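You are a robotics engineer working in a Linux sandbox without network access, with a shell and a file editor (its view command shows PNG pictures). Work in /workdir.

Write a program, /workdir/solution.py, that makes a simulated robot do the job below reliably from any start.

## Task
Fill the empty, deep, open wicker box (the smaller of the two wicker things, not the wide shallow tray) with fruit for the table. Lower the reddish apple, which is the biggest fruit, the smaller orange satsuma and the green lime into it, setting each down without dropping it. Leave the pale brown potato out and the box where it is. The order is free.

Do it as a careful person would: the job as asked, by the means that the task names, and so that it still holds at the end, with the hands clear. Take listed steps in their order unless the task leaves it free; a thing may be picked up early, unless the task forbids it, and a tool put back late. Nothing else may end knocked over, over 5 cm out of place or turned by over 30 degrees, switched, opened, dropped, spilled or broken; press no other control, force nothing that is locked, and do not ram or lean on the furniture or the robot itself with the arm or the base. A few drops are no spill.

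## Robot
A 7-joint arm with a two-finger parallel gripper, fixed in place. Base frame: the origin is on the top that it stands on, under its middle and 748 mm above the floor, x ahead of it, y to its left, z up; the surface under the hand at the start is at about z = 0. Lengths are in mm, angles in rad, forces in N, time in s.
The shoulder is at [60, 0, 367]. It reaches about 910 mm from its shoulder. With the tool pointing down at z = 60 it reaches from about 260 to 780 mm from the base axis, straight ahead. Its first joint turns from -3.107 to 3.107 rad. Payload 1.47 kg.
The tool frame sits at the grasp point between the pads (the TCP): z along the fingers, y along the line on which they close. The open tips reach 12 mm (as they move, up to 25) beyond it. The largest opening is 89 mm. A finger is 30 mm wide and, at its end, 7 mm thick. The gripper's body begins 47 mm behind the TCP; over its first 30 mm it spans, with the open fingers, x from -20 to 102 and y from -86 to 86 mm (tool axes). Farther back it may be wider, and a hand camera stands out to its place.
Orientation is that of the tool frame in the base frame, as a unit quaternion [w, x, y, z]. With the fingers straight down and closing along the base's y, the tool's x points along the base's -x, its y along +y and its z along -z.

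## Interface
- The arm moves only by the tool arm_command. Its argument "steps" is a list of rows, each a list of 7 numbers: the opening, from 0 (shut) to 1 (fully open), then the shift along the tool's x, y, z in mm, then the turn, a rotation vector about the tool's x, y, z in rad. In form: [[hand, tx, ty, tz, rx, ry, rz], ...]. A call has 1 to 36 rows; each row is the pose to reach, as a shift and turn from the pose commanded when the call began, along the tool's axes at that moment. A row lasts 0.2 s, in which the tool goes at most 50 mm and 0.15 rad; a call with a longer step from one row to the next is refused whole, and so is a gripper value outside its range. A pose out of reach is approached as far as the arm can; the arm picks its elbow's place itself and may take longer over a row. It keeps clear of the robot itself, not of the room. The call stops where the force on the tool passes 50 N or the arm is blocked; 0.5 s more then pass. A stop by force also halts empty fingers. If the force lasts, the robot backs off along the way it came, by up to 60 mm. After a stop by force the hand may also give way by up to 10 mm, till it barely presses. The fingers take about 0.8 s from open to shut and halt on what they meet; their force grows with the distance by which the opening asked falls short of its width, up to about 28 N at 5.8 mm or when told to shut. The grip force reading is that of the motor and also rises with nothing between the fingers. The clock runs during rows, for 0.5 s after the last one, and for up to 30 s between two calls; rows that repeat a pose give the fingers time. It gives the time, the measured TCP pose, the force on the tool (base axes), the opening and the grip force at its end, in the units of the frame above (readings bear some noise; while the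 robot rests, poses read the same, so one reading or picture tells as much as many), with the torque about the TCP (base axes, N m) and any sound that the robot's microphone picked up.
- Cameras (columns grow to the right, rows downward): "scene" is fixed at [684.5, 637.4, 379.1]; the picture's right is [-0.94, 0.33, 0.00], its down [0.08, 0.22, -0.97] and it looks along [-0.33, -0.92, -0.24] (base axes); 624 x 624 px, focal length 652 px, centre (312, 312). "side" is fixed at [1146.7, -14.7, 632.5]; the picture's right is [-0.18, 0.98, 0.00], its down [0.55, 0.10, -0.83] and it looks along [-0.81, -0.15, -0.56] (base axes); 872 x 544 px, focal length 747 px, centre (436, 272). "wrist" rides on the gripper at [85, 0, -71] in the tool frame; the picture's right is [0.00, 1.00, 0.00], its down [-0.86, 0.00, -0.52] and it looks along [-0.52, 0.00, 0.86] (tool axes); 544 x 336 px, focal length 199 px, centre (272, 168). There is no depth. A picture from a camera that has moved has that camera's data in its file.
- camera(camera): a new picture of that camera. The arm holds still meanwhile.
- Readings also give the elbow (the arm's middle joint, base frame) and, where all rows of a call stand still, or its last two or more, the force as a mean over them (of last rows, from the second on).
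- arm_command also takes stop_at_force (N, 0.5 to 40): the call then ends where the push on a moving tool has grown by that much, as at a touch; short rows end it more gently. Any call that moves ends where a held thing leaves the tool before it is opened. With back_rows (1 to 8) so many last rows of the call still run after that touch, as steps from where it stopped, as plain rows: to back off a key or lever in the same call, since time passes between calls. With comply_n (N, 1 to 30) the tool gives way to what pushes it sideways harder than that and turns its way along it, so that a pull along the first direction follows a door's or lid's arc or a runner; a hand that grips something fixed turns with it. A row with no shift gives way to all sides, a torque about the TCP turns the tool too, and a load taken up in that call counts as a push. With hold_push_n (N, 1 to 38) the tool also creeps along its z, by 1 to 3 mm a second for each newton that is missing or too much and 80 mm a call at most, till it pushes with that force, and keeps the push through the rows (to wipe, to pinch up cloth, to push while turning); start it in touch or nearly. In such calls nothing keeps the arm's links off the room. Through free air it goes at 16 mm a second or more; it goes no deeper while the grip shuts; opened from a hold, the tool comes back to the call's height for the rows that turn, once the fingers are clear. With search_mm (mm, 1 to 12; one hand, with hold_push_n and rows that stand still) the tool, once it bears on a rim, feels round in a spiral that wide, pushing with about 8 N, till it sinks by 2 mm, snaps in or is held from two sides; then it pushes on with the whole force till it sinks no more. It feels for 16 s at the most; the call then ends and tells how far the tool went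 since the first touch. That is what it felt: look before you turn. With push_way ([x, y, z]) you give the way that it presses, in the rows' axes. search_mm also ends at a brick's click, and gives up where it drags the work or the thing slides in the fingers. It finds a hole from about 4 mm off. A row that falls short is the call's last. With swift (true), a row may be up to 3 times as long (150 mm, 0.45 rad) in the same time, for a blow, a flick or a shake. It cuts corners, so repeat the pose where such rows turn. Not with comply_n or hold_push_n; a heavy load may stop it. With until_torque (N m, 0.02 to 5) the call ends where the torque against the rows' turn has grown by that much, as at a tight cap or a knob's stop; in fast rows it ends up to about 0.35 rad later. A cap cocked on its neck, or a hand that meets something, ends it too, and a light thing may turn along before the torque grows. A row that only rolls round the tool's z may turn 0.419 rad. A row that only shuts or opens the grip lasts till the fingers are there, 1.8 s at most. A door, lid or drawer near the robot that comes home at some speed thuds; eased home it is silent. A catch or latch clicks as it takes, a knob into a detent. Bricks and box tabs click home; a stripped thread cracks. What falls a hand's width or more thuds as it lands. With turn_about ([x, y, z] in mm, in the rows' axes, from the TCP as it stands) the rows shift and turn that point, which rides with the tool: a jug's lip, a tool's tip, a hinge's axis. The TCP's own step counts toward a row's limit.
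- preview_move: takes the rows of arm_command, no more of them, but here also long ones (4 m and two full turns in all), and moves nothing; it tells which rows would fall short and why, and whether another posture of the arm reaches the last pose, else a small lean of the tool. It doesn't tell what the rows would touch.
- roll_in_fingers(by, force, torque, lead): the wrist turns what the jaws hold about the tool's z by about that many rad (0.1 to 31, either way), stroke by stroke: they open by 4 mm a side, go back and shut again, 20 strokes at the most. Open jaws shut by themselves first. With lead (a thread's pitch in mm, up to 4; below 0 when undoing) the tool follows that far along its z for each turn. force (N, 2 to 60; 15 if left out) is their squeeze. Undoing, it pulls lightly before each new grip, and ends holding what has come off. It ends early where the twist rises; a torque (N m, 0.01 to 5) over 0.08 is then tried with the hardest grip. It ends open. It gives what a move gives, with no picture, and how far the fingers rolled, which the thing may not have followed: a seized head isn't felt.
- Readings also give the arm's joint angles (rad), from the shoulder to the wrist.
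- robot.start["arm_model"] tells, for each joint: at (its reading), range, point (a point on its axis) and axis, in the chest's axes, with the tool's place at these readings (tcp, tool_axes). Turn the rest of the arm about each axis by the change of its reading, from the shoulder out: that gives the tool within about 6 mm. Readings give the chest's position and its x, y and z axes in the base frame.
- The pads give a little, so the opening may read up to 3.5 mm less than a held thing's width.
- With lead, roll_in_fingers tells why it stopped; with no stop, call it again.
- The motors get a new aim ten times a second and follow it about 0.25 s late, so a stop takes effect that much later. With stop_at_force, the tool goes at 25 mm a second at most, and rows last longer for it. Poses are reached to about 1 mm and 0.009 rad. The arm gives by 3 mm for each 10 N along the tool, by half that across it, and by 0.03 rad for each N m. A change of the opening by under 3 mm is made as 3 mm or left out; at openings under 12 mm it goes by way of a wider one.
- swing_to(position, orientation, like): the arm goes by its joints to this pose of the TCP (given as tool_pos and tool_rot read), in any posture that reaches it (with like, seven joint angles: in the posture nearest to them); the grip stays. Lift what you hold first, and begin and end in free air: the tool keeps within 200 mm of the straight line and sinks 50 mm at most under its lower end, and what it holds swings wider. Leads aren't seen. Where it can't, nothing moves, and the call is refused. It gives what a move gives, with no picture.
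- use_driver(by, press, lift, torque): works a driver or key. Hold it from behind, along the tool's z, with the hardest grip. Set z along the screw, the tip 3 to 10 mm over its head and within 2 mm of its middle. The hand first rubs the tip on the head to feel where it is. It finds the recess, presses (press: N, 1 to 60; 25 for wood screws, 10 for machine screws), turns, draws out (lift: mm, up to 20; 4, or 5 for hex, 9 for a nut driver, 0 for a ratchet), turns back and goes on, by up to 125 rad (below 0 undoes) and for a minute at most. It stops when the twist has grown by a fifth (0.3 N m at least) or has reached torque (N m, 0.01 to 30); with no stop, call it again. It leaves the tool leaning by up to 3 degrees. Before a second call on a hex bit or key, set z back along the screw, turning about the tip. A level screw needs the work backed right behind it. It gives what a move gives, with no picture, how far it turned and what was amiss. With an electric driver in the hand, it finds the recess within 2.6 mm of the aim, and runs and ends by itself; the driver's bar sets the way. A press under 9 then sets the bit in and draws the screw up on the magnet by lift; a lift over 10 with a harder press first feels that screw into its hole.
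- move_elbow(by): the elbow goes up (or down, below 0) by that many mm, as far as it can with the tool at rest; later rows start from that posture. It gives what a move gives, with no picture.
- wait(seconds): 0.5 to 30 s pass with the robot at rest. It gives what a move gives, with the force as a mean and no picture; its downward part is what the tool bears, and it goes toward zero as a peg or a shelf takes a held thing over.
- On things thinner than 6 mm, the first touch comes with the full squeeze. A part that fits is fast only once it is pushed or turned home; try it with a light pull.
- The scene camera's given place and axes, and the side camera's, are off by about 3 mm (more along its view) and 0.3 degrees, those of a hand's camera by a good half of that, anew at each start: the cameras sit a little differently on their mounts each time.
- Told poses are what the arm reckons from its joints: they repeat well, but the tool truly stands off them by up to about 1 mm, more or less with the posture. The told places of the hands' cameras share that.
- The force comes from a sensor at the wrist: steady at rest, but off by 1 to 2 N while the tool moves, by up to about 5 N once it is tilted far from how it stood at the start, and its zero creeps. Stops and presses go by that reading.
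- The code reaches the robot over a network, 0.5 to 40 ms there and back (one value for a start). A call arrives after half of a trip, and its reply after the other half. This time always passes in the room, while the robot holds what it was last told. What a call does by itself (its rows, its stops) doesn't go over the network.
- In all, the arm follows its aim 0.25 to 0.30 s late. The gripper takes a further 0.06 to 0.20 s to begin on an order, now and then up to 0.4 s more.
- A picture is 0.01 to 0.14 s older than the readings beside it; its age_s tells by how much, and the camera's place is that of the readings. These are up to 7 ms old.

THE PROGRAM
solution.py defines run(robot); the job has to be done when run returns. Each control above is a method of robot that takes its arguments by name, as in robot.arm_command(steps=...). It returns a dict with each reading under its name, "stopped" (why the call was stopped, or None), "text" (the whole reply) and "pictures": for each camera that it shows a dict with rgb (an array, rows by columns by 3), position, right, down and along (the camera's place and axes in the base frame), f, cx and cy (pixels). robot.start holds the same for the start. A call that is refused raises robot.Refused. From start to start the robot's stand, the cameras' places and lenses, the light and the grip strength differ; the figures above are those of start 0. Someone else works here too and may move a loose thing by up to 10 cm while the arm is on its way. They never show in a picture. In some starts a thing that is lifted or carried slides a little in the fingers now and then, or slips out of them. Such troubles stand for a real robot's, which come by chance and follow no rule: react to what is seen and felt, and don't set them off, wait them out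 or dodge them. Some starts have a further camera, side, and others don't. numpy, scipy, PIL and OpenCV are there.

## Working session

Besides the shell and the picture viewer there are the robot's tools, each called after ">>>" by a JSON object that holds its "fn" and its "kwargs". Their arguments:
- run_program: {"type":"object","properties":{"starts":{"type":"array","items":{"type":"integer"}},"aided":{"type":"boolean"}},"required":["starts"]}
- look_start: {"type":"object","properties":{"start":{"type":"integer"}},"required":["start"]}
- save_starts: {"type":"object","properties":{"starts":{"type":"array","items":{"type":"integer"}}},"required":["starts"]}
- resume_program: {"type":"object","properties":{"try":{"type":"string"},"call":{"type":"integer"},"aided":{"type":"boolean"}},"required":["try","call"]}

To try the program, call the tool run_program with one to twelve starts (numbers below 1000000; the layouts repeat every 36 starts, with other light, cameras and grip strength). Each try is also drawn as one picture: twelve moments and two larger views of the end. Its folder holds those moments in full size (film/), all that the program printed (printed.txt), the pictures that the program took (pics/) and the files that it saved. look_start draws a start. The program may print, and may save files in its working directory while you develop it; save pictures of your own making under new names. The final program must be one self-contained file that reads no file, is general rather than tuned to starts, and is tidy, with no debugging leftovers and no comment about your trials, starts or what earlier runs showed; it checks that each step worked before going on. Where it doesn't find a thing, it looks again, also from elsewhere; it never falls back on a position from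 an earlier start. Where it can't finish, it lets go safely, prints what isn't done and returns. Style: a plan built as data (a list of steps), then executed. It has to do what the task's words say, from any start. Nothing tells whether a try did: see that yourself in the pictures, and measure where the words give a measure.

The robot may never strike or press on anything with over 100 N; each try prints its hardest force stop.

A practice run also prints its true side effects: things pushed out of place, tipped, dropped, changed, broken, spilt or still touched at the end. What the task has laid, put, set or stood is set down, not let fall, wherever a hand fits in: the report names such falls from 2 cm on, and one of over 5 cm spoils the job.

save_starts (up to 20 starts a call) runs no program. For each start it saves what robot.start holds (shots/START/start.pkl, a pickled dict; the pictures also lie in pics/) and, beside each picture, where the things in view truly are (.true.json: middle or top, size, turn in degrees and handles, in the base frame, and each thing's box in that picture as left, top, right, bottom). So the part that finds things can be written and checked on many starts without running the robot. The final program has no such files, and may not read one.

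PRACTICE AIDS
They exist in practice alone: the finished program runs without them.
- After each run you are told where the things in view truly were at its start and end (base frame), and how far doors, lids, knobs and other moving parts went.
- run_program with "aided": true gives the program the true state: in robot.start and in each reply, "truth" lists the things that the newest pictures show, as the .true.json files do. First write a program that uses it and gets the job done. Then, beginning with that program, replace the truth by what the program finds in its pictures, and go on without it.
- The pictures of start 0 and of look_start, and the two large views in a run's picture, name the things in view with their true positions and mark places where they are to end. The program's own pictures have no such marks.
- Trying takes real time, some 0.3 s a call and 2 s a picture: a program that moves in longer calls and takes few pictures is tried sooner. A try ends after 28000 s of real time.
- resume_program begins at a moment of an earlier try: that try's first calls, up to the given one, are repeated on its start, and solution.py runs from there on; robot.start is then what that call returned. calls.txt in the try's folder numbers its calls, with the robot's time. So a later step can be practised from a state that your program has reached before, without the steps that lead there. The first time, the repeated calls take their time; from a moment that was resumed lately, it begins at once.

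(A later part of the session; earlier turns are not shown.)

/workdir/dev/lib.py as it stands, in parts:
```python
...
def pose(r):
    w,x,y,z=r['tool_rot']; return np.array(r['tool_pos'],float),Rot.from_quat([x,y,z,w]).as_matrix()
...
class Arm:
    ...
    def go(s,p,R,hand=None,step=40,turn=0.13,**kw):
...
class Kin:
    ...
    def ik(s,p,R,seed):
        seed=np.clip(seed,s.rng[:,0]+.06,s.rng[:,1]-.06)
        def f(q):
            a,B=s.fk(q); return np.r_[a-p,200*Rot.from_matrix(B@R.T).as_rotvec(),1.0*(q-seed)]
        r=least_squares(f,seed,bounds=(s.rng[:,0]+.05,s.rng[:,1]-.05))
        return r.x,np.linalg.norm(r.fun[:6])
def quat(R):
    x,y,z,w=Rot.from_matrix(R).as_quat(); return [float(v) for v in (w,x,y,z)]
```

View /workdir/dev/a.png

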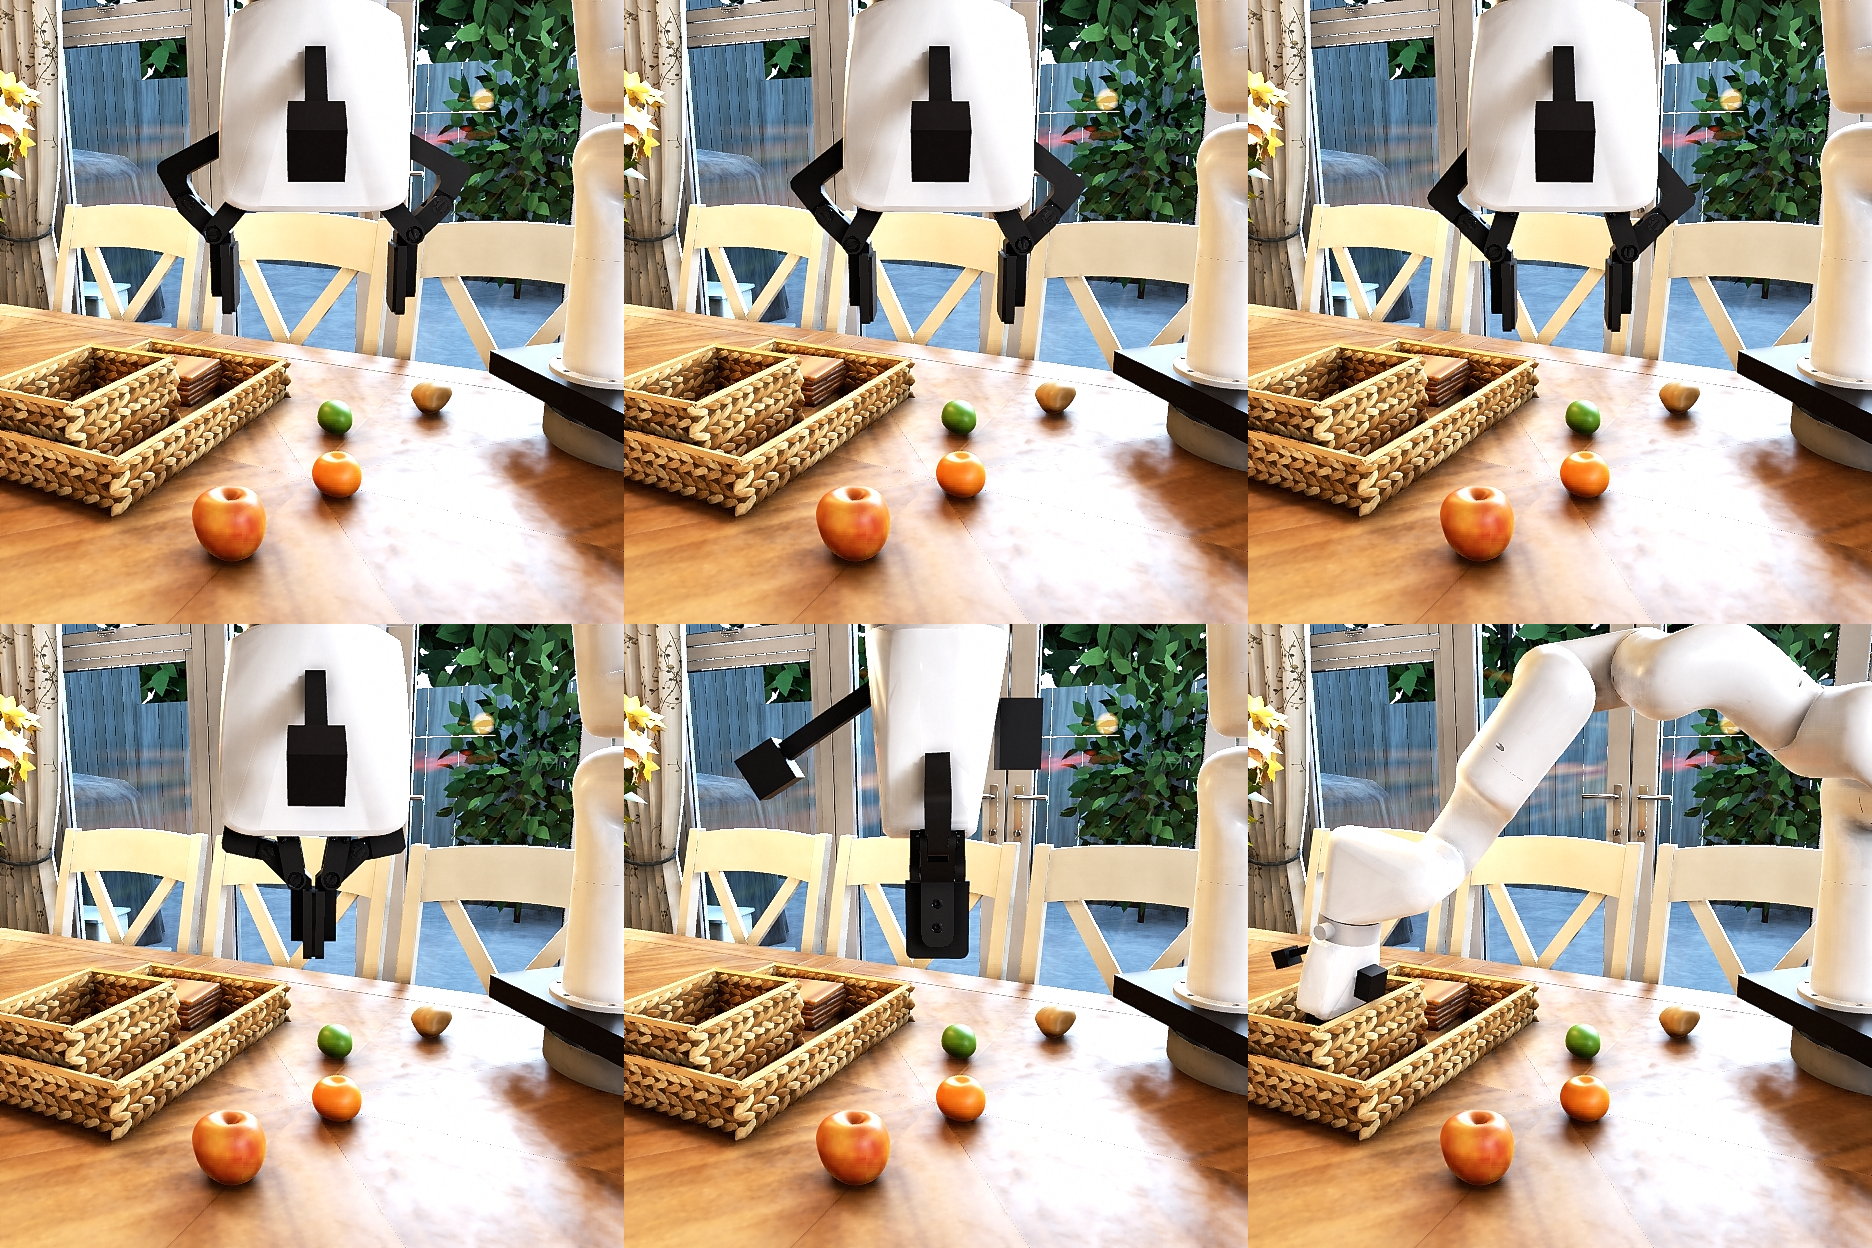

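View /workdir/dev/b.png

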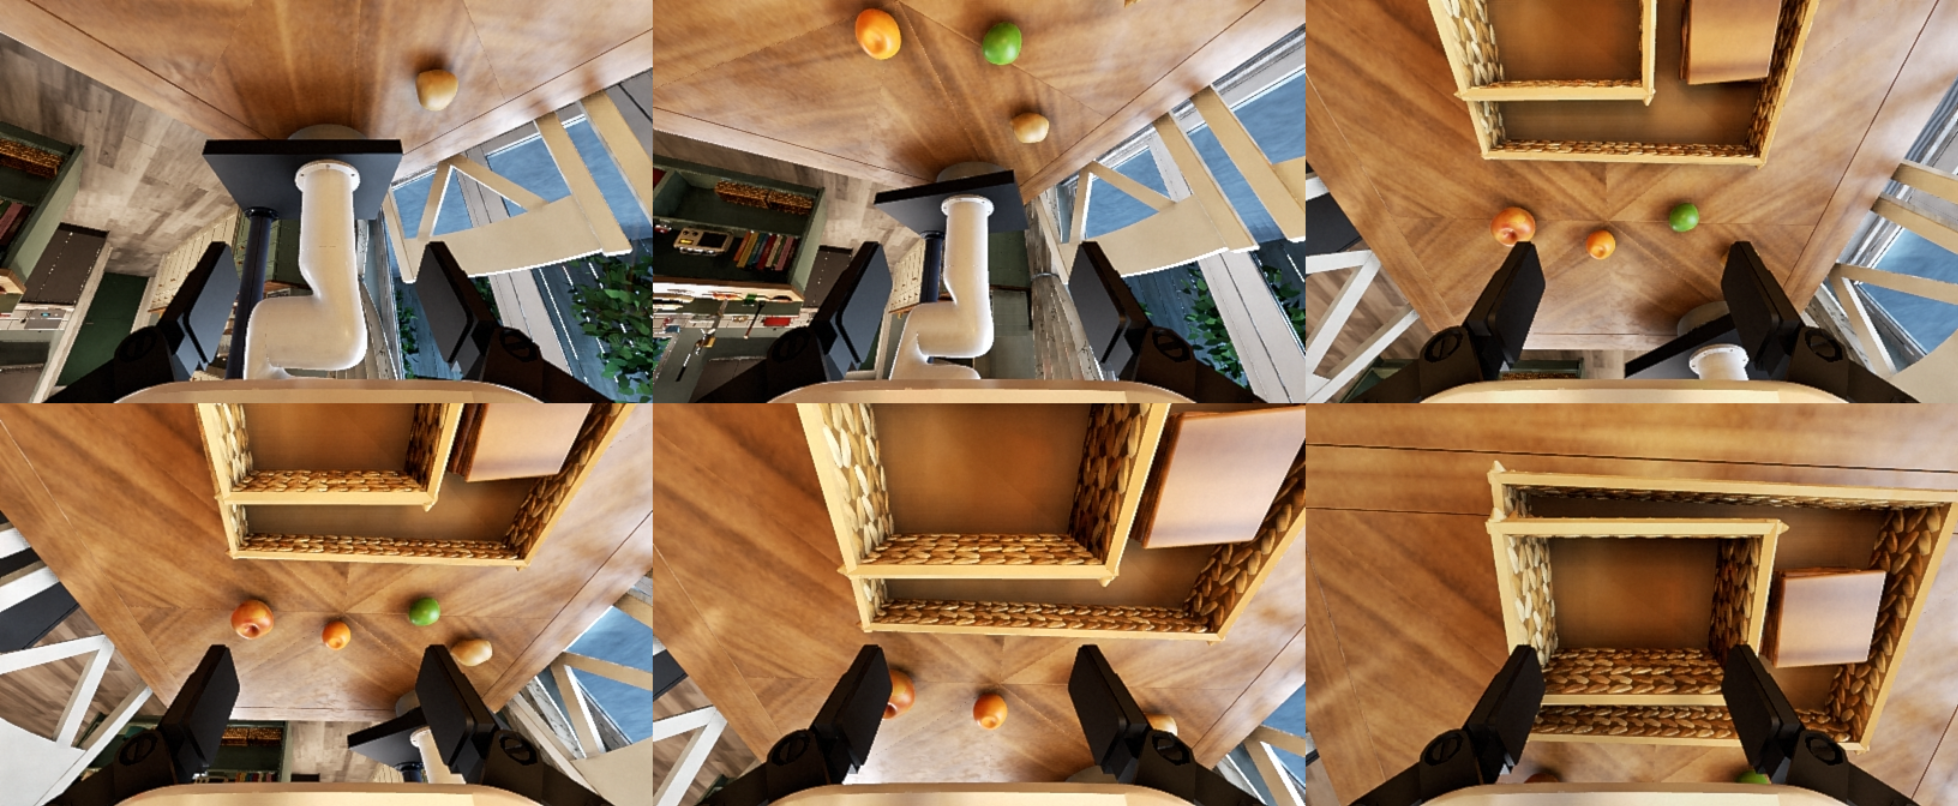

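View /workdir/runs/003_start0/film.png

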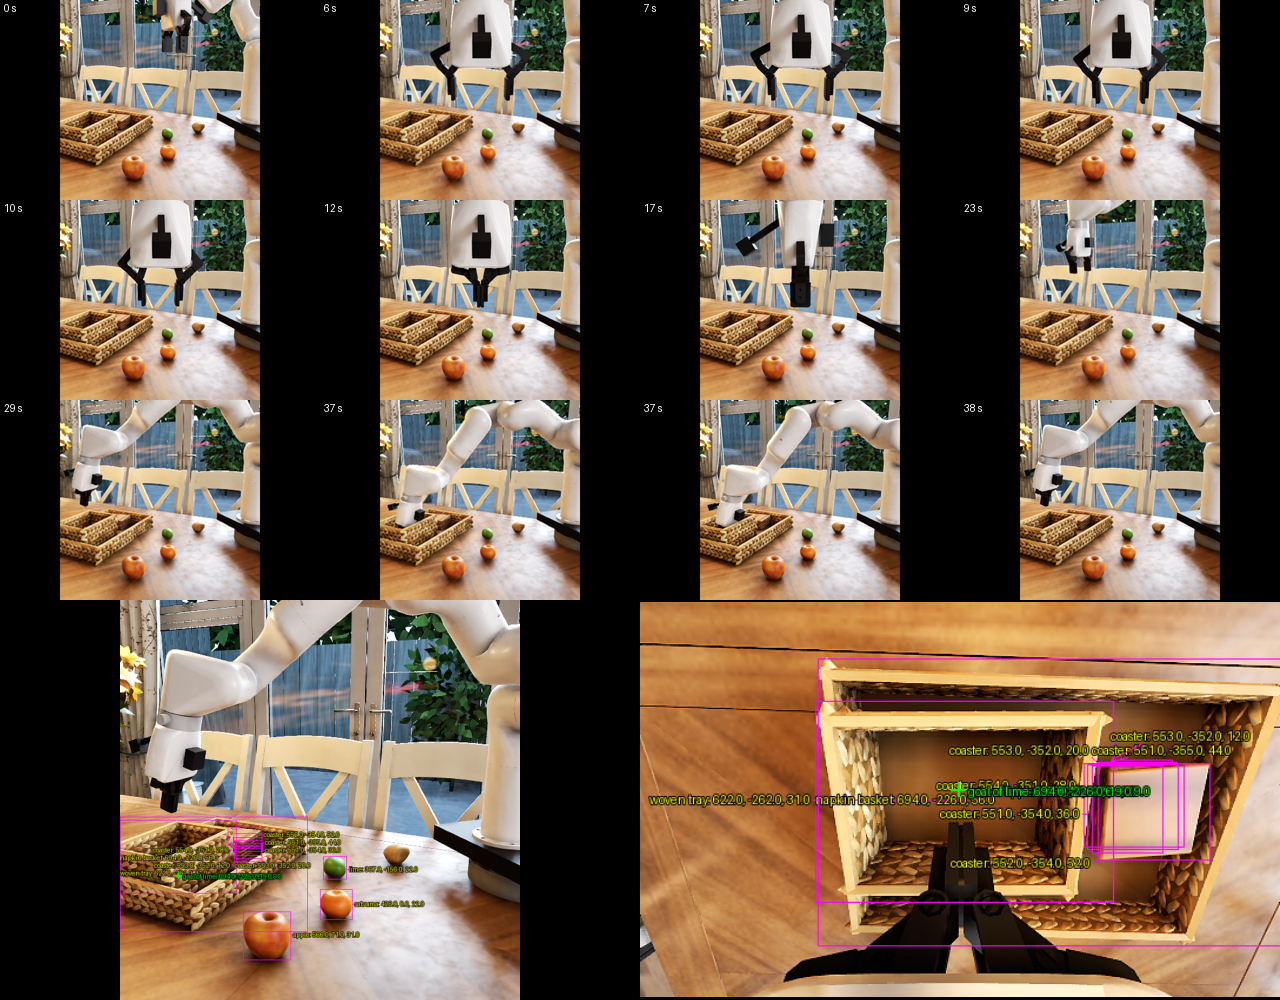

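```bash
cd /workdir; cat > dev/vis.py <<'E'
import numpy as np,cv2,pickle,json,glob
def project(pic,P):
    d=np.asarray(P,float)-pic['position']; z=d@pic['along']
    return np.stack([pic['cx']+pic['f']*(d@pic['right'])/z,pic['cy']+pic['f']*(d@pic['down'])/z],-1)
def plane(pic,o,ex,ey,xs,ys):
    X,Y=np.meshgrid(xs,ys); P=np.array(o)+X[...,None]*np.array(ex)+Y[...,None]*np.array(ey)
    uv=(project(pic,P)-0.5).astype(np.float32)
    return cv2.remap(pic['rgb'][:,:,::-1].copy(),uv[...,0],uv[...,1],cv2.INTER_CUBIC)
def grid(im,xs,ys,step=10):
    for v in range(-300,301,step):
        i=np.argmin(abs(xs-v))
        if abs(xs[i]-v)<.3:
            im[::2,i]=(0,255,0) if v%50==0 else (255,200,0); cv2.putText(im,str(v),(i-8,10),0,.3,(0,0,255))
        i=np.argmin(abs(ys-v))
        if abs(ys[i]-v)<.3:
            im[i,::2]=(0,255,0) if v%50==0 else (255,200,0); cv2.putText(im,str(v),(0,i),0,.3,(0,0,255))
    return im
def loadpic(png):
    d=json.load(open(png[:-4]+'.json')); d={k:(np.array(v) if isinstance(v,list) else v) for k,v in d.items()}
    d['rgb']=cv2.imread(png)[:,:,::-1].copy(); return d
E
python3 - <<'E'
import sys; sys.path.insert(0,'dev')
from vis import *
o=pickle.load(open('runs/003_start0/out.pkl','rb'))
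xs=np.arange(-110,110,.25); ys=np.arange(-130,35,.25); ims=[]
for n in ('front1','front0.82','front0.6','side'):
    p,R=o[n]['pose']; print(n,o[n]['opening'])
    im=plane(o[n]['pic'],p,R[:,1] if n!='side' else R[:,0],R[:,2],xs,ys)
    im=(255*(im/255.)**.6).astype(np.uint8)
    ims.append(grid(im,xs,ys))
cv2.imwrite('dev/a.png',np.vstack([np.hstack(ims[:2]),np.hstack(ims[2:])]))
xs=np.arange(-110,110,.25); ys=np.arange(-85,85,.25); ims=[]
a=np.radians(47); eu=[np.cos(a),np.sin(a),0]; ev=[np.sin(a),-np.cos(a),0]
for n,z in (('box2',103),('box1',103),('box2',100),('box2',16)):
    ims.append(grid(plane(o[n]['pic'],[693.4,-226,z],eu,ev,xs,ys),xs,ys))
cv2.imwrite('dev/b.png',np.vstack([np.hstack(ims[:2]),np.hstack(ims[2:])]))
E
```

```text
front1 88.8
front0.82 72.9
front0.6 52.9
side 88.8
```

View /workdir/dev/a.png

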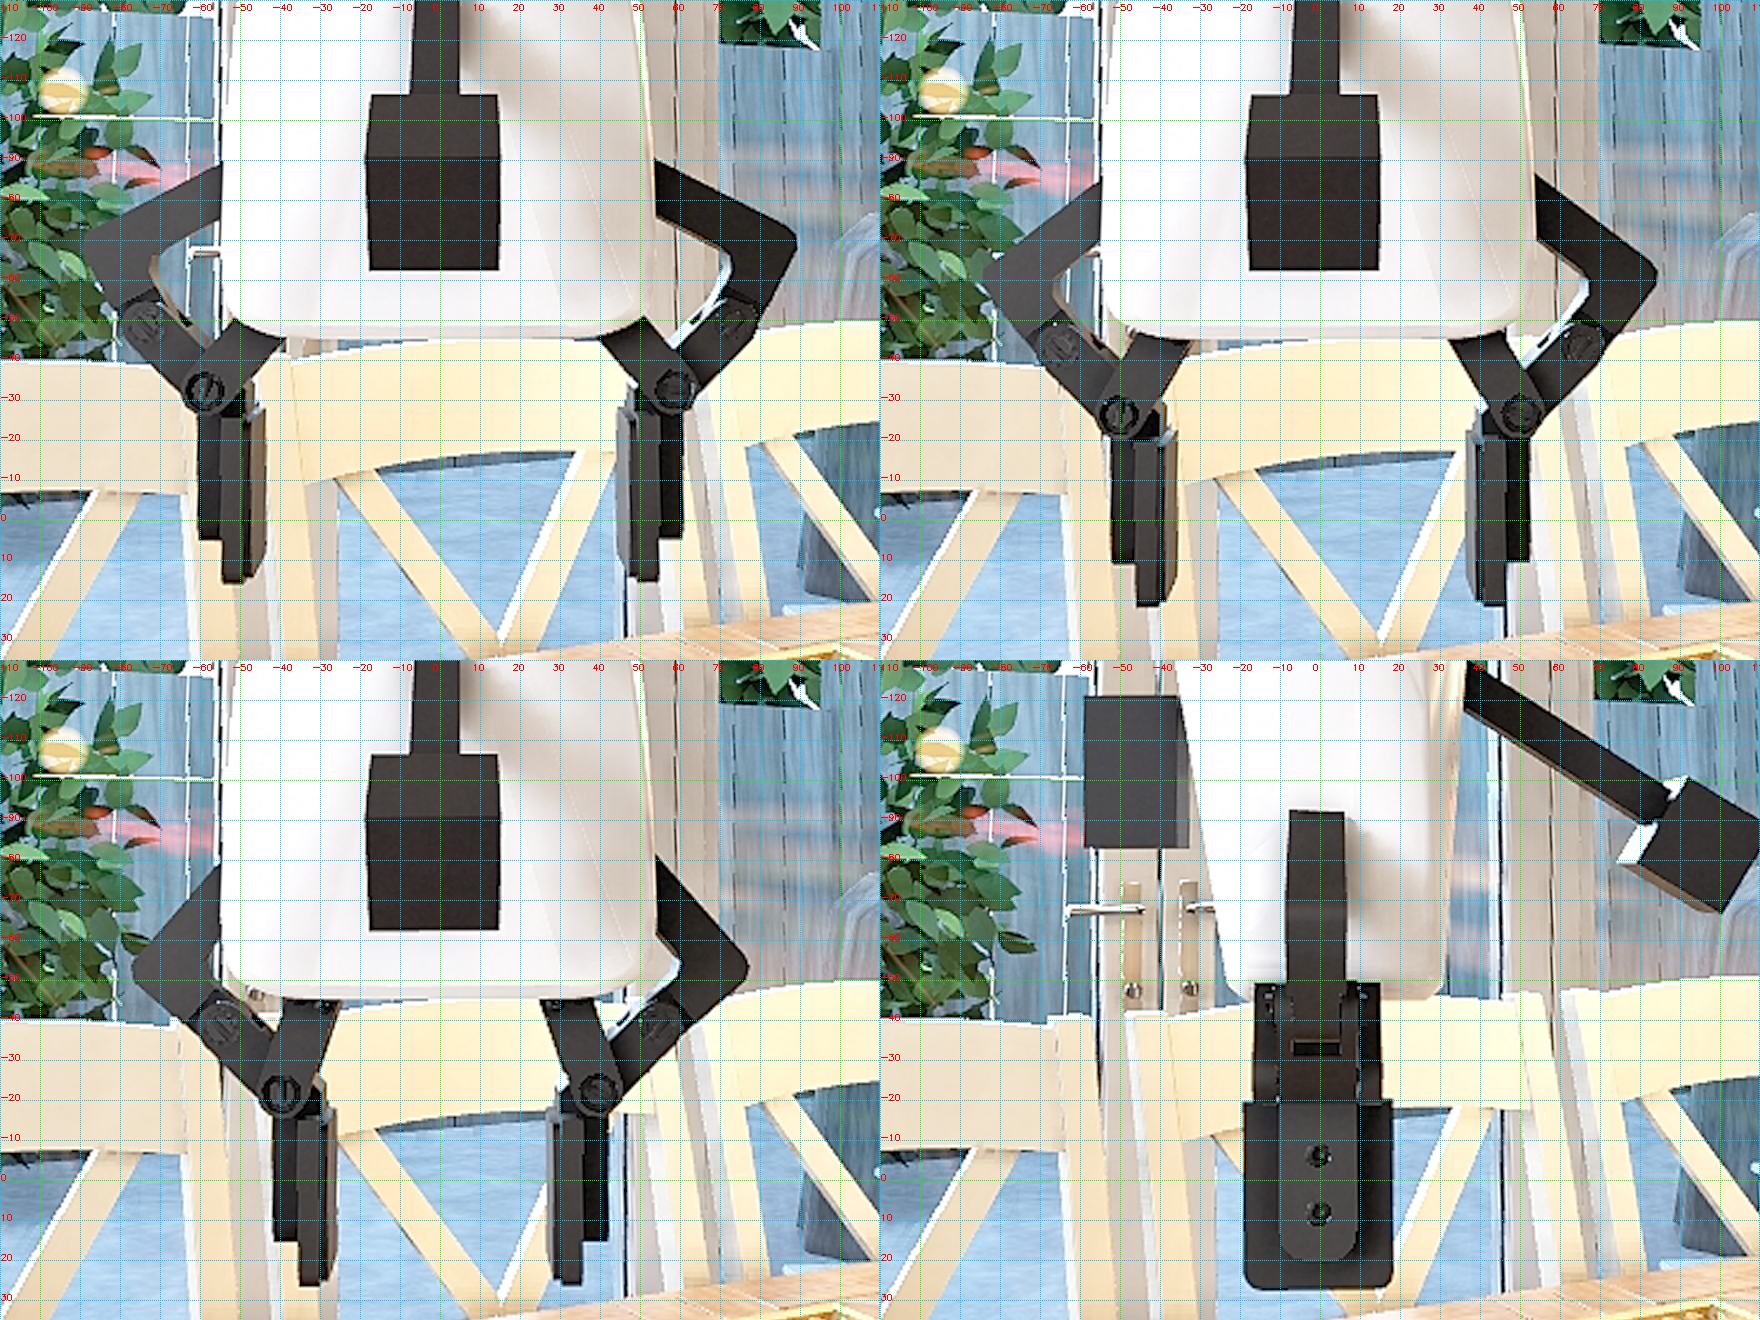

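View /workdir/dev/b.png

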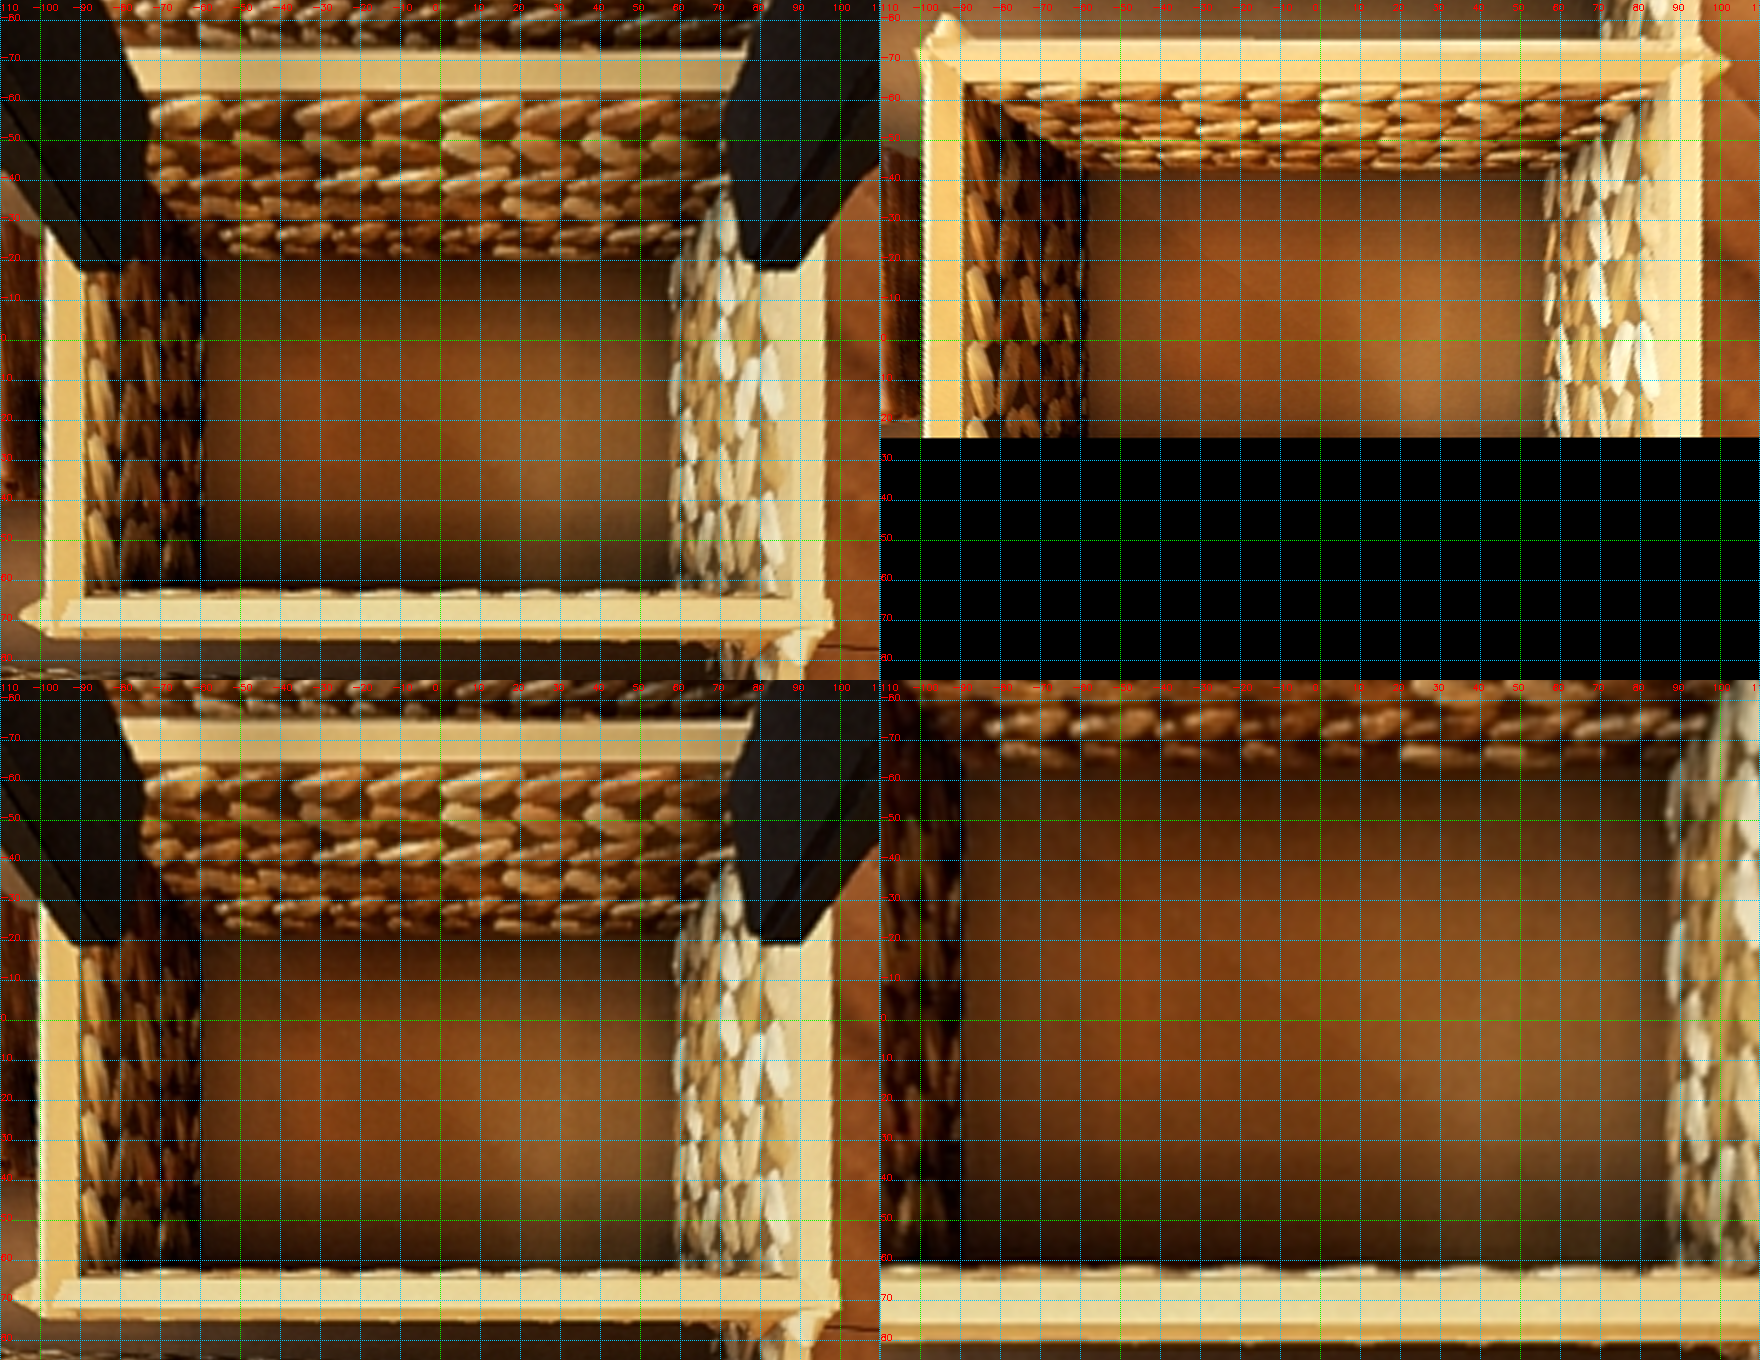

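```bash
cd /workdir; cat > dev/fit.py <<'E'
import numpy as np, sys
from scipy.spatial.transform import Rotation as Rot
from scipy.optimize import differential_evolution
def orient(yaw,pitch=0,roll=0):
    return Rot.from_euler('ZYX',[yaw,-pitch,np.pi+roll]).as_matrix()
def joint(w):
    th=np.arccos((w/2-9)/55); return th,np.array([35+55*np.cos(th),-90.9+55*np.sin(th)])
def hand(w):
    th,J=joint(w); K=np.array([35+56.5*np.cos(th-.46),-90.9+56.5*np.sin(th-.46)])
    prof=[(J+(-26,61),15),(J+(-19,61),15),(J+(-19,50),15),(J+(-13,50),8),(J+(-13,22),8),(J+(-8.5,17),14),(J+(5,4),7),(K,6),(K+(-3,-5),6)]
    P=[]
    for (a,ha),(b,hb) in zip(prof,prof[1:]):
        for t in np.linspace(0,1,max(2,int(np.linalg.norm(a-b)/4))):
            y,z=a+(b-a)*t; h=ha+(hb-ha)*t
            P+=[(x,s*y,z) for x in (-h,0,h) for s in (-1,1)]
    for z,x0,x1 in ((-47,-20,27),(-62,-23,29),(-77,-26,31),(-100,-31,33)):
        P+=[(x,y,z) for x in (x0,x1) for y in (-52,-25,0,25,52)]
    P+=[(x,y,z) for x in np.linspace(-58,-30,6) for y in (-19,0,19) for z in (-83,-100,-120)]
    P+=[(x,y,z) for x,z in ((100,-67),(88,-72),(76,-79)) for y in (-13,13)]
    return np.array(P)
F=dict(apple=(36.5,30.5),satsuma=(28.5,22.5),lime=(26.3,22))
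HU,HV,FL,RIM=88,63,16,103
def clear(name,x,others,t,rel=8,detail=False):
    u,v,yaw,pitch,roll=x; r,h=F[name]; R=orient(yaw,pitch,roll)
    d=joint(2*r)[1][1]+61-t
    c=np.array([u,v,FL+h]); P=np.vstack([hand(2*r+rel),hand(2*r)[:30]]); P=(P-[0,0,d])@R.T+c
    side=np.minimum(HU-abs(P[:,0]),HV-abs(P[:,1])); up=P[:,2]-RIM
    wall=np.where(up>0,np.hypot(np.maximum(side,0),up),side).min()
    out=[wall,P[:,2].min()-FL+3,min(HU-abs(u),HV-abs(v))-r+2]
    for n,(a,b) in others:
        r2,h2=F[n]; hd=np.hypot(P[:,0]-a,P[:,1]-b); dz=np.maximum(P[:,2]-FL-h2,0)*r2/h2
        out+=[(np.hypot(hd,dz)-r2).min(),np.hypot(u-a,v-b)-r-r2+2]
    return np.round(out,1) if detail else min(out)
import functools; hand=functools.lru_cache(None)(hand)
if __name__=='__main__':
  t=float(sys.argv[1]); pm=np.radians(float(sys.argv[2])); rm=np.radians(float(sys.argv[3]))+1e-6
  for order in (['lime','satsuma','apple'],['apple','satsuma','lime']):
    def f(X,detail=False):
        X=X.reshape(3,5); return [clear(n,X[i],[(order[j],X[j,:2]) for j in range(i)],t,detail=detail) for i,n in enumerate(order)]
    b=[(-60,60),(-37,37),(np.radians(20),np.radians(160)),(0,pm),(-rm,rm)]*3
    r=differential_evolution(lambda X:-min(f(X))-.05*sum(f(X)),b,maxiter=250,popsize=5,seed=1,polish=False,tol=0)
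    print(sys.argv[1:],order,-r.fun)
    for n,x,d in zip(order,r.x.reshape(3,5),f(r.x,True)): print('  ',n,np.round(x[:2]),np.round(np.degrees(x[2:])),d)
E
(python3 dev/fit.py 12 25 0; python3 dev/fit.py 12 35 0; python3 dev/fit.py 12 1 0 ) > dev/o1 & (python3 dev/fit.py 12 25 20;  python3 dev/fit.py 15 30 20; python3 dev/fit.py 12 5 20) > dev/o2; wait; cat dev/o1 dev/o2
```

```text
['12', '25', '0'] ['lime', 'satsuma', 'apple'] 3.5027221365689427
   lime [-28.  18.] [128.  17.  -0.] [ 6.7  9.1 21. ]
   satsuma [ -6. -34.] [93.  3. -0.] [ 2.9 12.8  2.9 11.6  2.9]
   apple [39. 14.] [45. 19. -0.] [ 2.9 17.3 14.2  4.5  6.2 37.   2.9]
['12', '25', '0'] ['apple', 'satsuma', 'lime'] 3.112418930778752
   apple [-37.  16.] [132.  21.  -0.] [ 2.7 16.9 12.8]
   satsuma [  6. -34.] [97.  0. -0.] [ 2.7 13.5  2.8  2.7  2.7]
   lime [45. 19.] [44. 24. -0.] [ 3.1  7.9 18.4  4.1 21.8 28.  12.8]
['12', '35', '0'] ['lime', 'satsuma', 'apple'] 4.5399160270383945
   lime [ -6. -35.] [90.  0.  0.] [ 3.9 12.9  3.9]
   satsuma [-34.  16.] [132.  19.  -0.] [ 5.2  9.3 20.1 21.8  5.4]
   apple [36. 14.] [46. 18.  0.] [ 3.9 17.5 14.7 37.3  3.9  4.6  7.4]
['12', '35', '0'] ['apple', 'satsuma', 'lime'] 3.1932185454566415
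   apple [-37.  16.] [131.  22.  -0.] [ 2.8 16.7 12.6]
   satsuma [45. 19.] [45. 25.  0.] [ 2.8  8.4 16.9  2.8 18.5]
   lime [  6. -35.] [94.  1. -0.] [ 2.8 12.8  3.2  2.8  6.1  8.3 14.1]
['12', '1', '0'] ['lime', 'satsuma', 'apple'] -2.1713325569101163
   lime [-37.  -1.] [141.   0.  -0.] [-2.  12.9 27.2]
   satsuma [ 11. -36.] [97.  0. -0.] [ 0.3 13.5  0.3  0.2  6.8]
   apple [13. 30.] [80.  1. -0.] [-2.  21.2 -1.9 -1.9 -2.  29.5  3.7]
['12', '1', '0'] ['apple', 'satsuma', 'lime'] -3.952015165818438
   apple [ 10. -26.] [107.   0.   0.] [ 2.5 21.5  2.6]
   satsuma [16. 37.] [90.  1. -0.] [-3.7 13.3 -0.5 16.8  0.1]
   lime [-40.   1.] [144.   1.   0.] [-3.7 12.7 23.4  9.2 -3.7 -3.7 13.8]
['12', '25', '20'] ['lime', 'satsuma', 'apple'] 4.450400721479047
   lime [-33. -31.] [95.  1. 16.] [5.9 4.3 7.5]
   satsuma [-36.  31.] [87.  0. 17.] [ 3.9  3.8  5.4 24.2  9.6]
   apple [ 39. -14.] [ 46.   5. -17.] [ 3.9  8.1 14.2 22.9 13.7  4.1 24.2]
['12', '25', '20'] ['apple', 'satsuma', 'lime'] 5.821051940517567
   apple [-30.  23.] [91.  4. 17.] [7.  8.  5.2]
   satsuma [40. 15.] [136.   1. -14.] [ 5.1  5.1 21.7  5.1  7.6]
   lime [  7. -34.] [ 89.   0. -11.] [6.6 6.7 5.1 5.1 7.5 5.1 5.3]
['15', '30', '20'] ['lime', 'satsuma', 'apple'] 4.939299141192704
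   lime [ 14. -34.] [90.  1. -9.] [5.1 4.8 4.9]
   satsuma [39. 18.] [49. 23. -3.] [ 4.3  4.3 18.2 21.2  4.9]
   apple [-36.  10.] [130.  21.   7.] [ 4.3  9.2 18.  36.6  4.9  4.7 11.5]
['15', '30', '20'] ['apple', 'satsuma', 'lime'] 2.1705663669299833
   apple [-33.  25.] [90.  9. 18.] [3.5 3.8 3.5]
   satsuma [ -0. -33.] [87.  1.  1.] [4.3 9.6 3.6 4.4 3.6]
   lime [50. -9.] [ 39.   7. -12.] [ 1.7  1.7 14.1  2.1 28.7 14.1  2.6]
['12', '5', '20'] ['lime', 'satsuma', 'apple'] 4.632305582778228
   lime [33. 30.] [104.   0. -16.] [4.5 4.2 9. ]
   satsuma [ 35. -32.] [ 73.   0. -16.] [ 4.1  4.   4.1 17.6  9.4]
   apple [-37.  18.] [52.  3. 19.] [ 4.1  7.6 11.  10.7  9.8  4.  24.3]
['12', '5', '20'] ['apple', 'satsuma', 'lime'] 3.133914714149611
   apple [-35.  26.] [64.  3. 18.] [2.7 7.9 2.8]
   satsuma [ -7. -34.] [96.  1.  7.] [ 3.4  9.1  2.8 11.4  2.8]
   lime [48. 21.] [139.   1. -17.] [ 2.8  3.5 15.6 16.8 22.7  2.7 24.9]
```

```bash
cd /workdir; cat > dev/fit2.py <<'E'
import sys; sys.path.insert(0,'dev')
import fit; from fit import *
from scipy.optimize import minimize
import itertools
t=float(sys.argv[1]); pm=float(sys.argv[2]); rm=float(sys.argv[3])+1e-3
def cl(name,x,others):
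    u,v,yaw,pitch,roll=x; r,h=F[name]; R=orient(*np.radians([yaw,pitch,roll]))
    d=joint(2*r)[1][1]+61-t
    c=np.array([u,v,FL+h]); P=np.vstack([fit.hand(2*r+7),fit.hand(2*r)[:30]]); P=(P-[0,0,d])@R.T+c
    up=P[:,2]-RIM; out=[]
    for side in (HU-P[:,0],HU+P[:,0],HV-P[:,1],HV+P[:,1]):
        out.append(np.where(up>0,np.hypot(np.maximum(side,0),up),side).min())
    out+=[P[:,2].min()-FL+3,HU-abs(u)-r+2,HV-abs(v)-r+2]
    for n,(a,b) in others:
        r2,h2=F[n]; hd=np.hypot(P[:,0]-a,P[:,1]-b); dz=np.maximum(P[:,2]-FL-h2,0)*r2/h2
        out+=[(np.hypot(hd,dz)-r2).min(),np.hypot(u-a,v-b)-r-r2+2]
    return out
rng=np.random.default_rng(0); res=[]
for it in range(60):
    order=list(itertools.permutations(F))[it%6]
    def f(X):
        X=X[:15].reshape(3,5); return [cl(n,X[i],[(order[j],X[j,:2]) for j in range(i)]) for i,n in enumerate(order)]
    sg=rng.choice([-1,1]); pos=[(-42,sg*25),(42,sg*25),(0,-sg*25)] if rng.random()<.7 else [(-45,25),(45,-25),(0,0)]
    pos=[pos[i] for i in rng.permutation(3)]
    x0=np.concatenate([[u,v,90-np.sign(u)*rng.choice([45,45,0,-30]),rng.uniform(0,pm),0] for u,v in pos]+[[0]])
    b=[(-60,60),(-37,37),(20,160),(0,pm),(-rm,rm)]*3+[(-30,30)]
    r=minimize(lambda X:-10*X[15],x0,method='SLSQP',bounds=b,constraints=dict(type='ineq',fun=lambda X:np.concatenate(f(X))-X[15]),options=dict(maxiter=60,eps=.05))
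    res.append((np.concatenate(f(r.x)).min(),order,r.x,f(r.x)))
res.sort(key=lambda r:-r[0])
for m,order,x,d in res[:4]:
    print(sys.argv[1:],round(m,1))
    for n,y,e in zip(order,x[:15].reshape(3,5),d): print('   ',n,np.round(y),np.round(e))
E
export OMP_NUM_THREADS=1; (python3 dev/fit2.py 13 25 0; python3 dev/fit2.py 13 35 0) > dev/o1 2>&1 & (python3 dev/fit2.py 13 25 20;  python3 dev/fit2.py 13 2 20) > dev/o2 2>&1; wait; cat dev/o1 dev/o2
```

```text
['13', '25', '0'] 3.8
    lime [  7. -35.  90.   4.  -0.] [ 4. 17. 19.  4. 11. 57.  4.]
    satsuma [42. 19. 46. 24. -0.] [ 4. 47.  4.  4.  7. 19. 18. 29. 11.]
    apple [-35.  14. 133.  18.   0.] [44.  4.  4.  4. 17. 18. 14. 37.  4.  9. 14.]
['13', '25', '0'] 3.8
    satsuma [36. 19. 46. 24. -0.] [10. 42.  4.  4.  7. 25. 18.]
    lime [  7. -35.  95.   0.  -0.] [ 4. 17. 11.  4. 12. 57.  4.  7.  9.]
    apple [-35.  14. 133.  18.   0.] [44.  4.  4.  4. 17. 18. 14.  4.  9. 37.  4.]
['13', '25', '0'] 3.6
    lime [ -7. -35.  92.   3.   0.] [17.  4. 16.  4. 11. 57.  4.]
    satsuma [-38.  19. 133.  23.  -0.] [46.  6.  4.  4.  8. 24. 17. 26. 10.]
    apple [34. 15. 48. 17.  0.] [ 4. 43.  4.  6. 17. 20. 14. 37.  4.  4.  9.]
['13', '25', '0'] 3.4
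    lime [  7. -35.  90.   1.  -0.] [ 3. 18. 13.  7. 12. 56.  3.]
    apple [-36.  12. 135.  15.   0.] [48.  3.  3.  3. 17. 17. 17. 37.  3.]
    satsuma [44. 19. 45. 25.  0.] [ 3. 48.  3.  3.  7. 18. 18. 30. 13.  3. 17.]
['13', '35', '0'] 3.8
    lime [  7. -35.  90.   4.  -0.] [ 4. 17. 18.  4. 11. 57.  4.]
    satsuma [39. 19. 48. 23. -0.] [ 4. 47.  4.  4.  8. 23. 17. 27. 10.]
    apple [-35.  14. 133.  18.   0.] [44.  4.  4.  4. 17. 18. 14. 37.  4.  6. 11.]
['13', '35', '0'] 3.8
    satsuma [39. 18. 46. 23.  0.] [ 6. 47.  4.  4.  8. 23. 18.]
    lime [  7. -35.  90.   2.  -0.] [ 4. 17. 14.  6. 12. 57.  4.  9.  9.]
    apple [-35.  14. 133.  18.   0.] [44.  4.  4.  4. 17. 18. 14.  6. 11. 37.  4.]
['13', '35', '0'] 3.8
    lime [ -7. -35.  85.   0.   0.] [17.  4. 11.  4. 12. 57.  4.]
    satsuma [-42.  19. 134.  24.   0.] [48.  4.  4.  4.  8. 19. 18. 29. 11.]
    apple [35. 14. 47. 18. -0.] [ 4. 44.  4.  4. 17. 18. 14. 37.  4.  9. 15.]
['13', '35', '0'] 3.4
    lime [  7. -35.  90.   4.  -0.] [ 3. 18. 19.  3. 11. 56.  3.]
    apple [-36.  12. 135.  16.   0.] [48.  3.  3.  3. 17. 17. 17. 37.  3.]
    satsuma [44. 19. 45. 25.  0.] [ 3. 48.  3.  3.  7. 18. 18. 30. 13.  3. 17.]
['13', '25', '20'] 5.5
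    lime [ 28. -26.  71.   0. -12.] [ 5. 30.  7.  5.  5. 36. 13.]
    apple [-38. -14. 133.   6.  19.] [43.  5.  5.  5.  5. 16. 15. 14.  5.]
    satsuma [15. 31. 76. 14. -4.] [ 5. 17.  5. 19.  7. 47.  5. 12.  5.  5.  6.]
['13', '25', '20'] 5.2
    apple [ 33. -23.  77.   5. -20.] [ 5. 19. 15. 11.  5. 21.  5.]
    satsuma [-36. -13. 136.   0.  12.] [57.  5.  7.  5.  5. 25. 23.  5.  7.]
    lime [-1. 33. 89. 18. -2.] [15.  7. 10. 14.  7. 63.  5.  5.  5.  5.  6.]
['13', '25', '20'] 5.2
    lime [ 10. -34.  91.   0.  -5.] [ 7. 16. 10.  5.  9. 53.  5.]
    satsuma [38. 17. 52. 21. -5.] [ 5. 43.  5.  5.  5. 23. 19. 24.  5.]
    apple [-36.  13. 132.  19.   2.] [41.  5.  5.  5. 15. 17. 15. 39.  5.  6. 11.]
['13', '25', '20'] 4.9
    apple [-33.  24. 103.  20.  17.] [19.  5.  8.  9.  5. 20.  5.]
    satsuma [ 36.  13. 137.   3. -11.] [ 5. 38.  5.  5.  5. 26. 23.  5.  7.]
    lime [ -1. -34.  88.   0.  -4.] [16.  5. 10.  8. 10. 62.  5.  5.  5.  5.  7.]
['13', '2', '20'] 4.8
    apple [ 33. -24.  90.   2. -20.] [ 5. 19. 10. 11.  6. 20.  5.]
    satsuma [-37. -15. 135.   0.  13.] [56.  5.  6.  5.  5. 24. 21.  5.  8.]
    lime [-3. 33. 90.  2.  0.] [13.  8.  5. 43. 11. 61.  6.  5.  6.  5.  7.]
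['13', '2', '20'] 4.3
    satsuma [ 37.  16. 127.   0. -14.] [ 4. 42.  4. 16.  4. 24. 21.]
    apple [-37.  18.  52.   0.  20.] [35.  4.  4. 13.  6. 17. 11.  4. 11.]
    lime [  9. -34.  95.   0.  -2.] [ 4. 17. 11.  4. 11. 55.  4.  4.  5.  4.  8.]
['13', '2', '20'] 4.2
    satsuma [-35. -24. 119.   0.  14.] [39.  4.  6.  4.  4. 27. 12.]
    lime [-30.  33.  88.   2.  13.] [28.  4.  4. 39.  4. 34.  5. 22.  5.]
    apple [ 36. -18.  54.   2. -15.] [ 4. 40. 13.  4.  9. 17. 10.  4.  8.  4. 23.]
['13', '2', '20'] 4.1
    lime [ 40. -22.  52.   0. -14.] [ 4. 53.  6.  4.  4. 24. 17.]
    apple [-35. -22. 120.   2.  20.] [30.  4. 10.  4.  6. 18.  6.  4. 14.]
    satsuma [ 4. 32. 88.  2.  1.] [ 4. 14.  4. 42. 12. 57.  4. 12. 12.  4.  4.]
```

```bash
cd /workdir; cat dev/lib.py > solution.py; cat >> solution.py <<'E'
def run(robot):
    a=Arm(robot); k=Kin(robot.start)
    def swing(p,R):
        az=np.arctan2(p[1],p[0]); j7=(az-np.arctan2(R[1,0],R[0,0])+np.pi)%(2*np.pi)-np.pi
        q,e=k.ik(np.array(p,float),R,np.array([az,.2,0,1.8,0,1.0,j7]))
        a.r=robot.swing_to(position=[float(v) for v in p],orientation=quat(R),like=[float(v) for v in q])
    def box():
        t=[t for t in robot.camera(camera='side')['truth'] if t['name']=='napkin basket'][0]
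        return np.array(t['centre'][:2]+[0]),np.radians(t['yaw']),t
    swing([450,-90,380],orient(0))
    for w,z,yaw,pitch,d in ((60,48,90,0,(20,0)),(60,48,90,0,(-20,0)),(40,48,90,0,(0,-47)),(60,48,45,0,(0,-15)),(80,54,90,0,(-18,0)),(80,54,90,0,(18,0)),(60,48,45,0,(0,15))):
        B,ang,t=box(); eu=np.array([np.cos(ang),np.sin(ang),0]); ev=np.array([-eu[1],eu[0],0])
        R=orient(ang+np.radians(yaw),np.radians(pitch))
        a.go(B+[0,0,170],R,hand=w/88.8); a.go(B+[0,0,z],R,step=15)
        a.go(B+[0,0,z]+d[0]*eu+d[1]*ev,R,step=2); p=pose(a.r)[0]; op=a.r['opening']
        a.go(B+[0,0,z]+.5*(d[0]*eu+d[1]*ev),R,step=5); a.go(B+[0,0,170]+.5*(d[0]*eu+d[1]*ev),R)
        B2,ang2,t=box(); print('PROBE',op,z,yaw,pitch,d,'tool in box after',np.round([(p-B2)@eu,(p-B2)@ev,p[2]],1),'box moved',np.round([(B2-B)@eu,(B2-B)@ev],1),t['yaw'])
E
```

```text
(no output)
```

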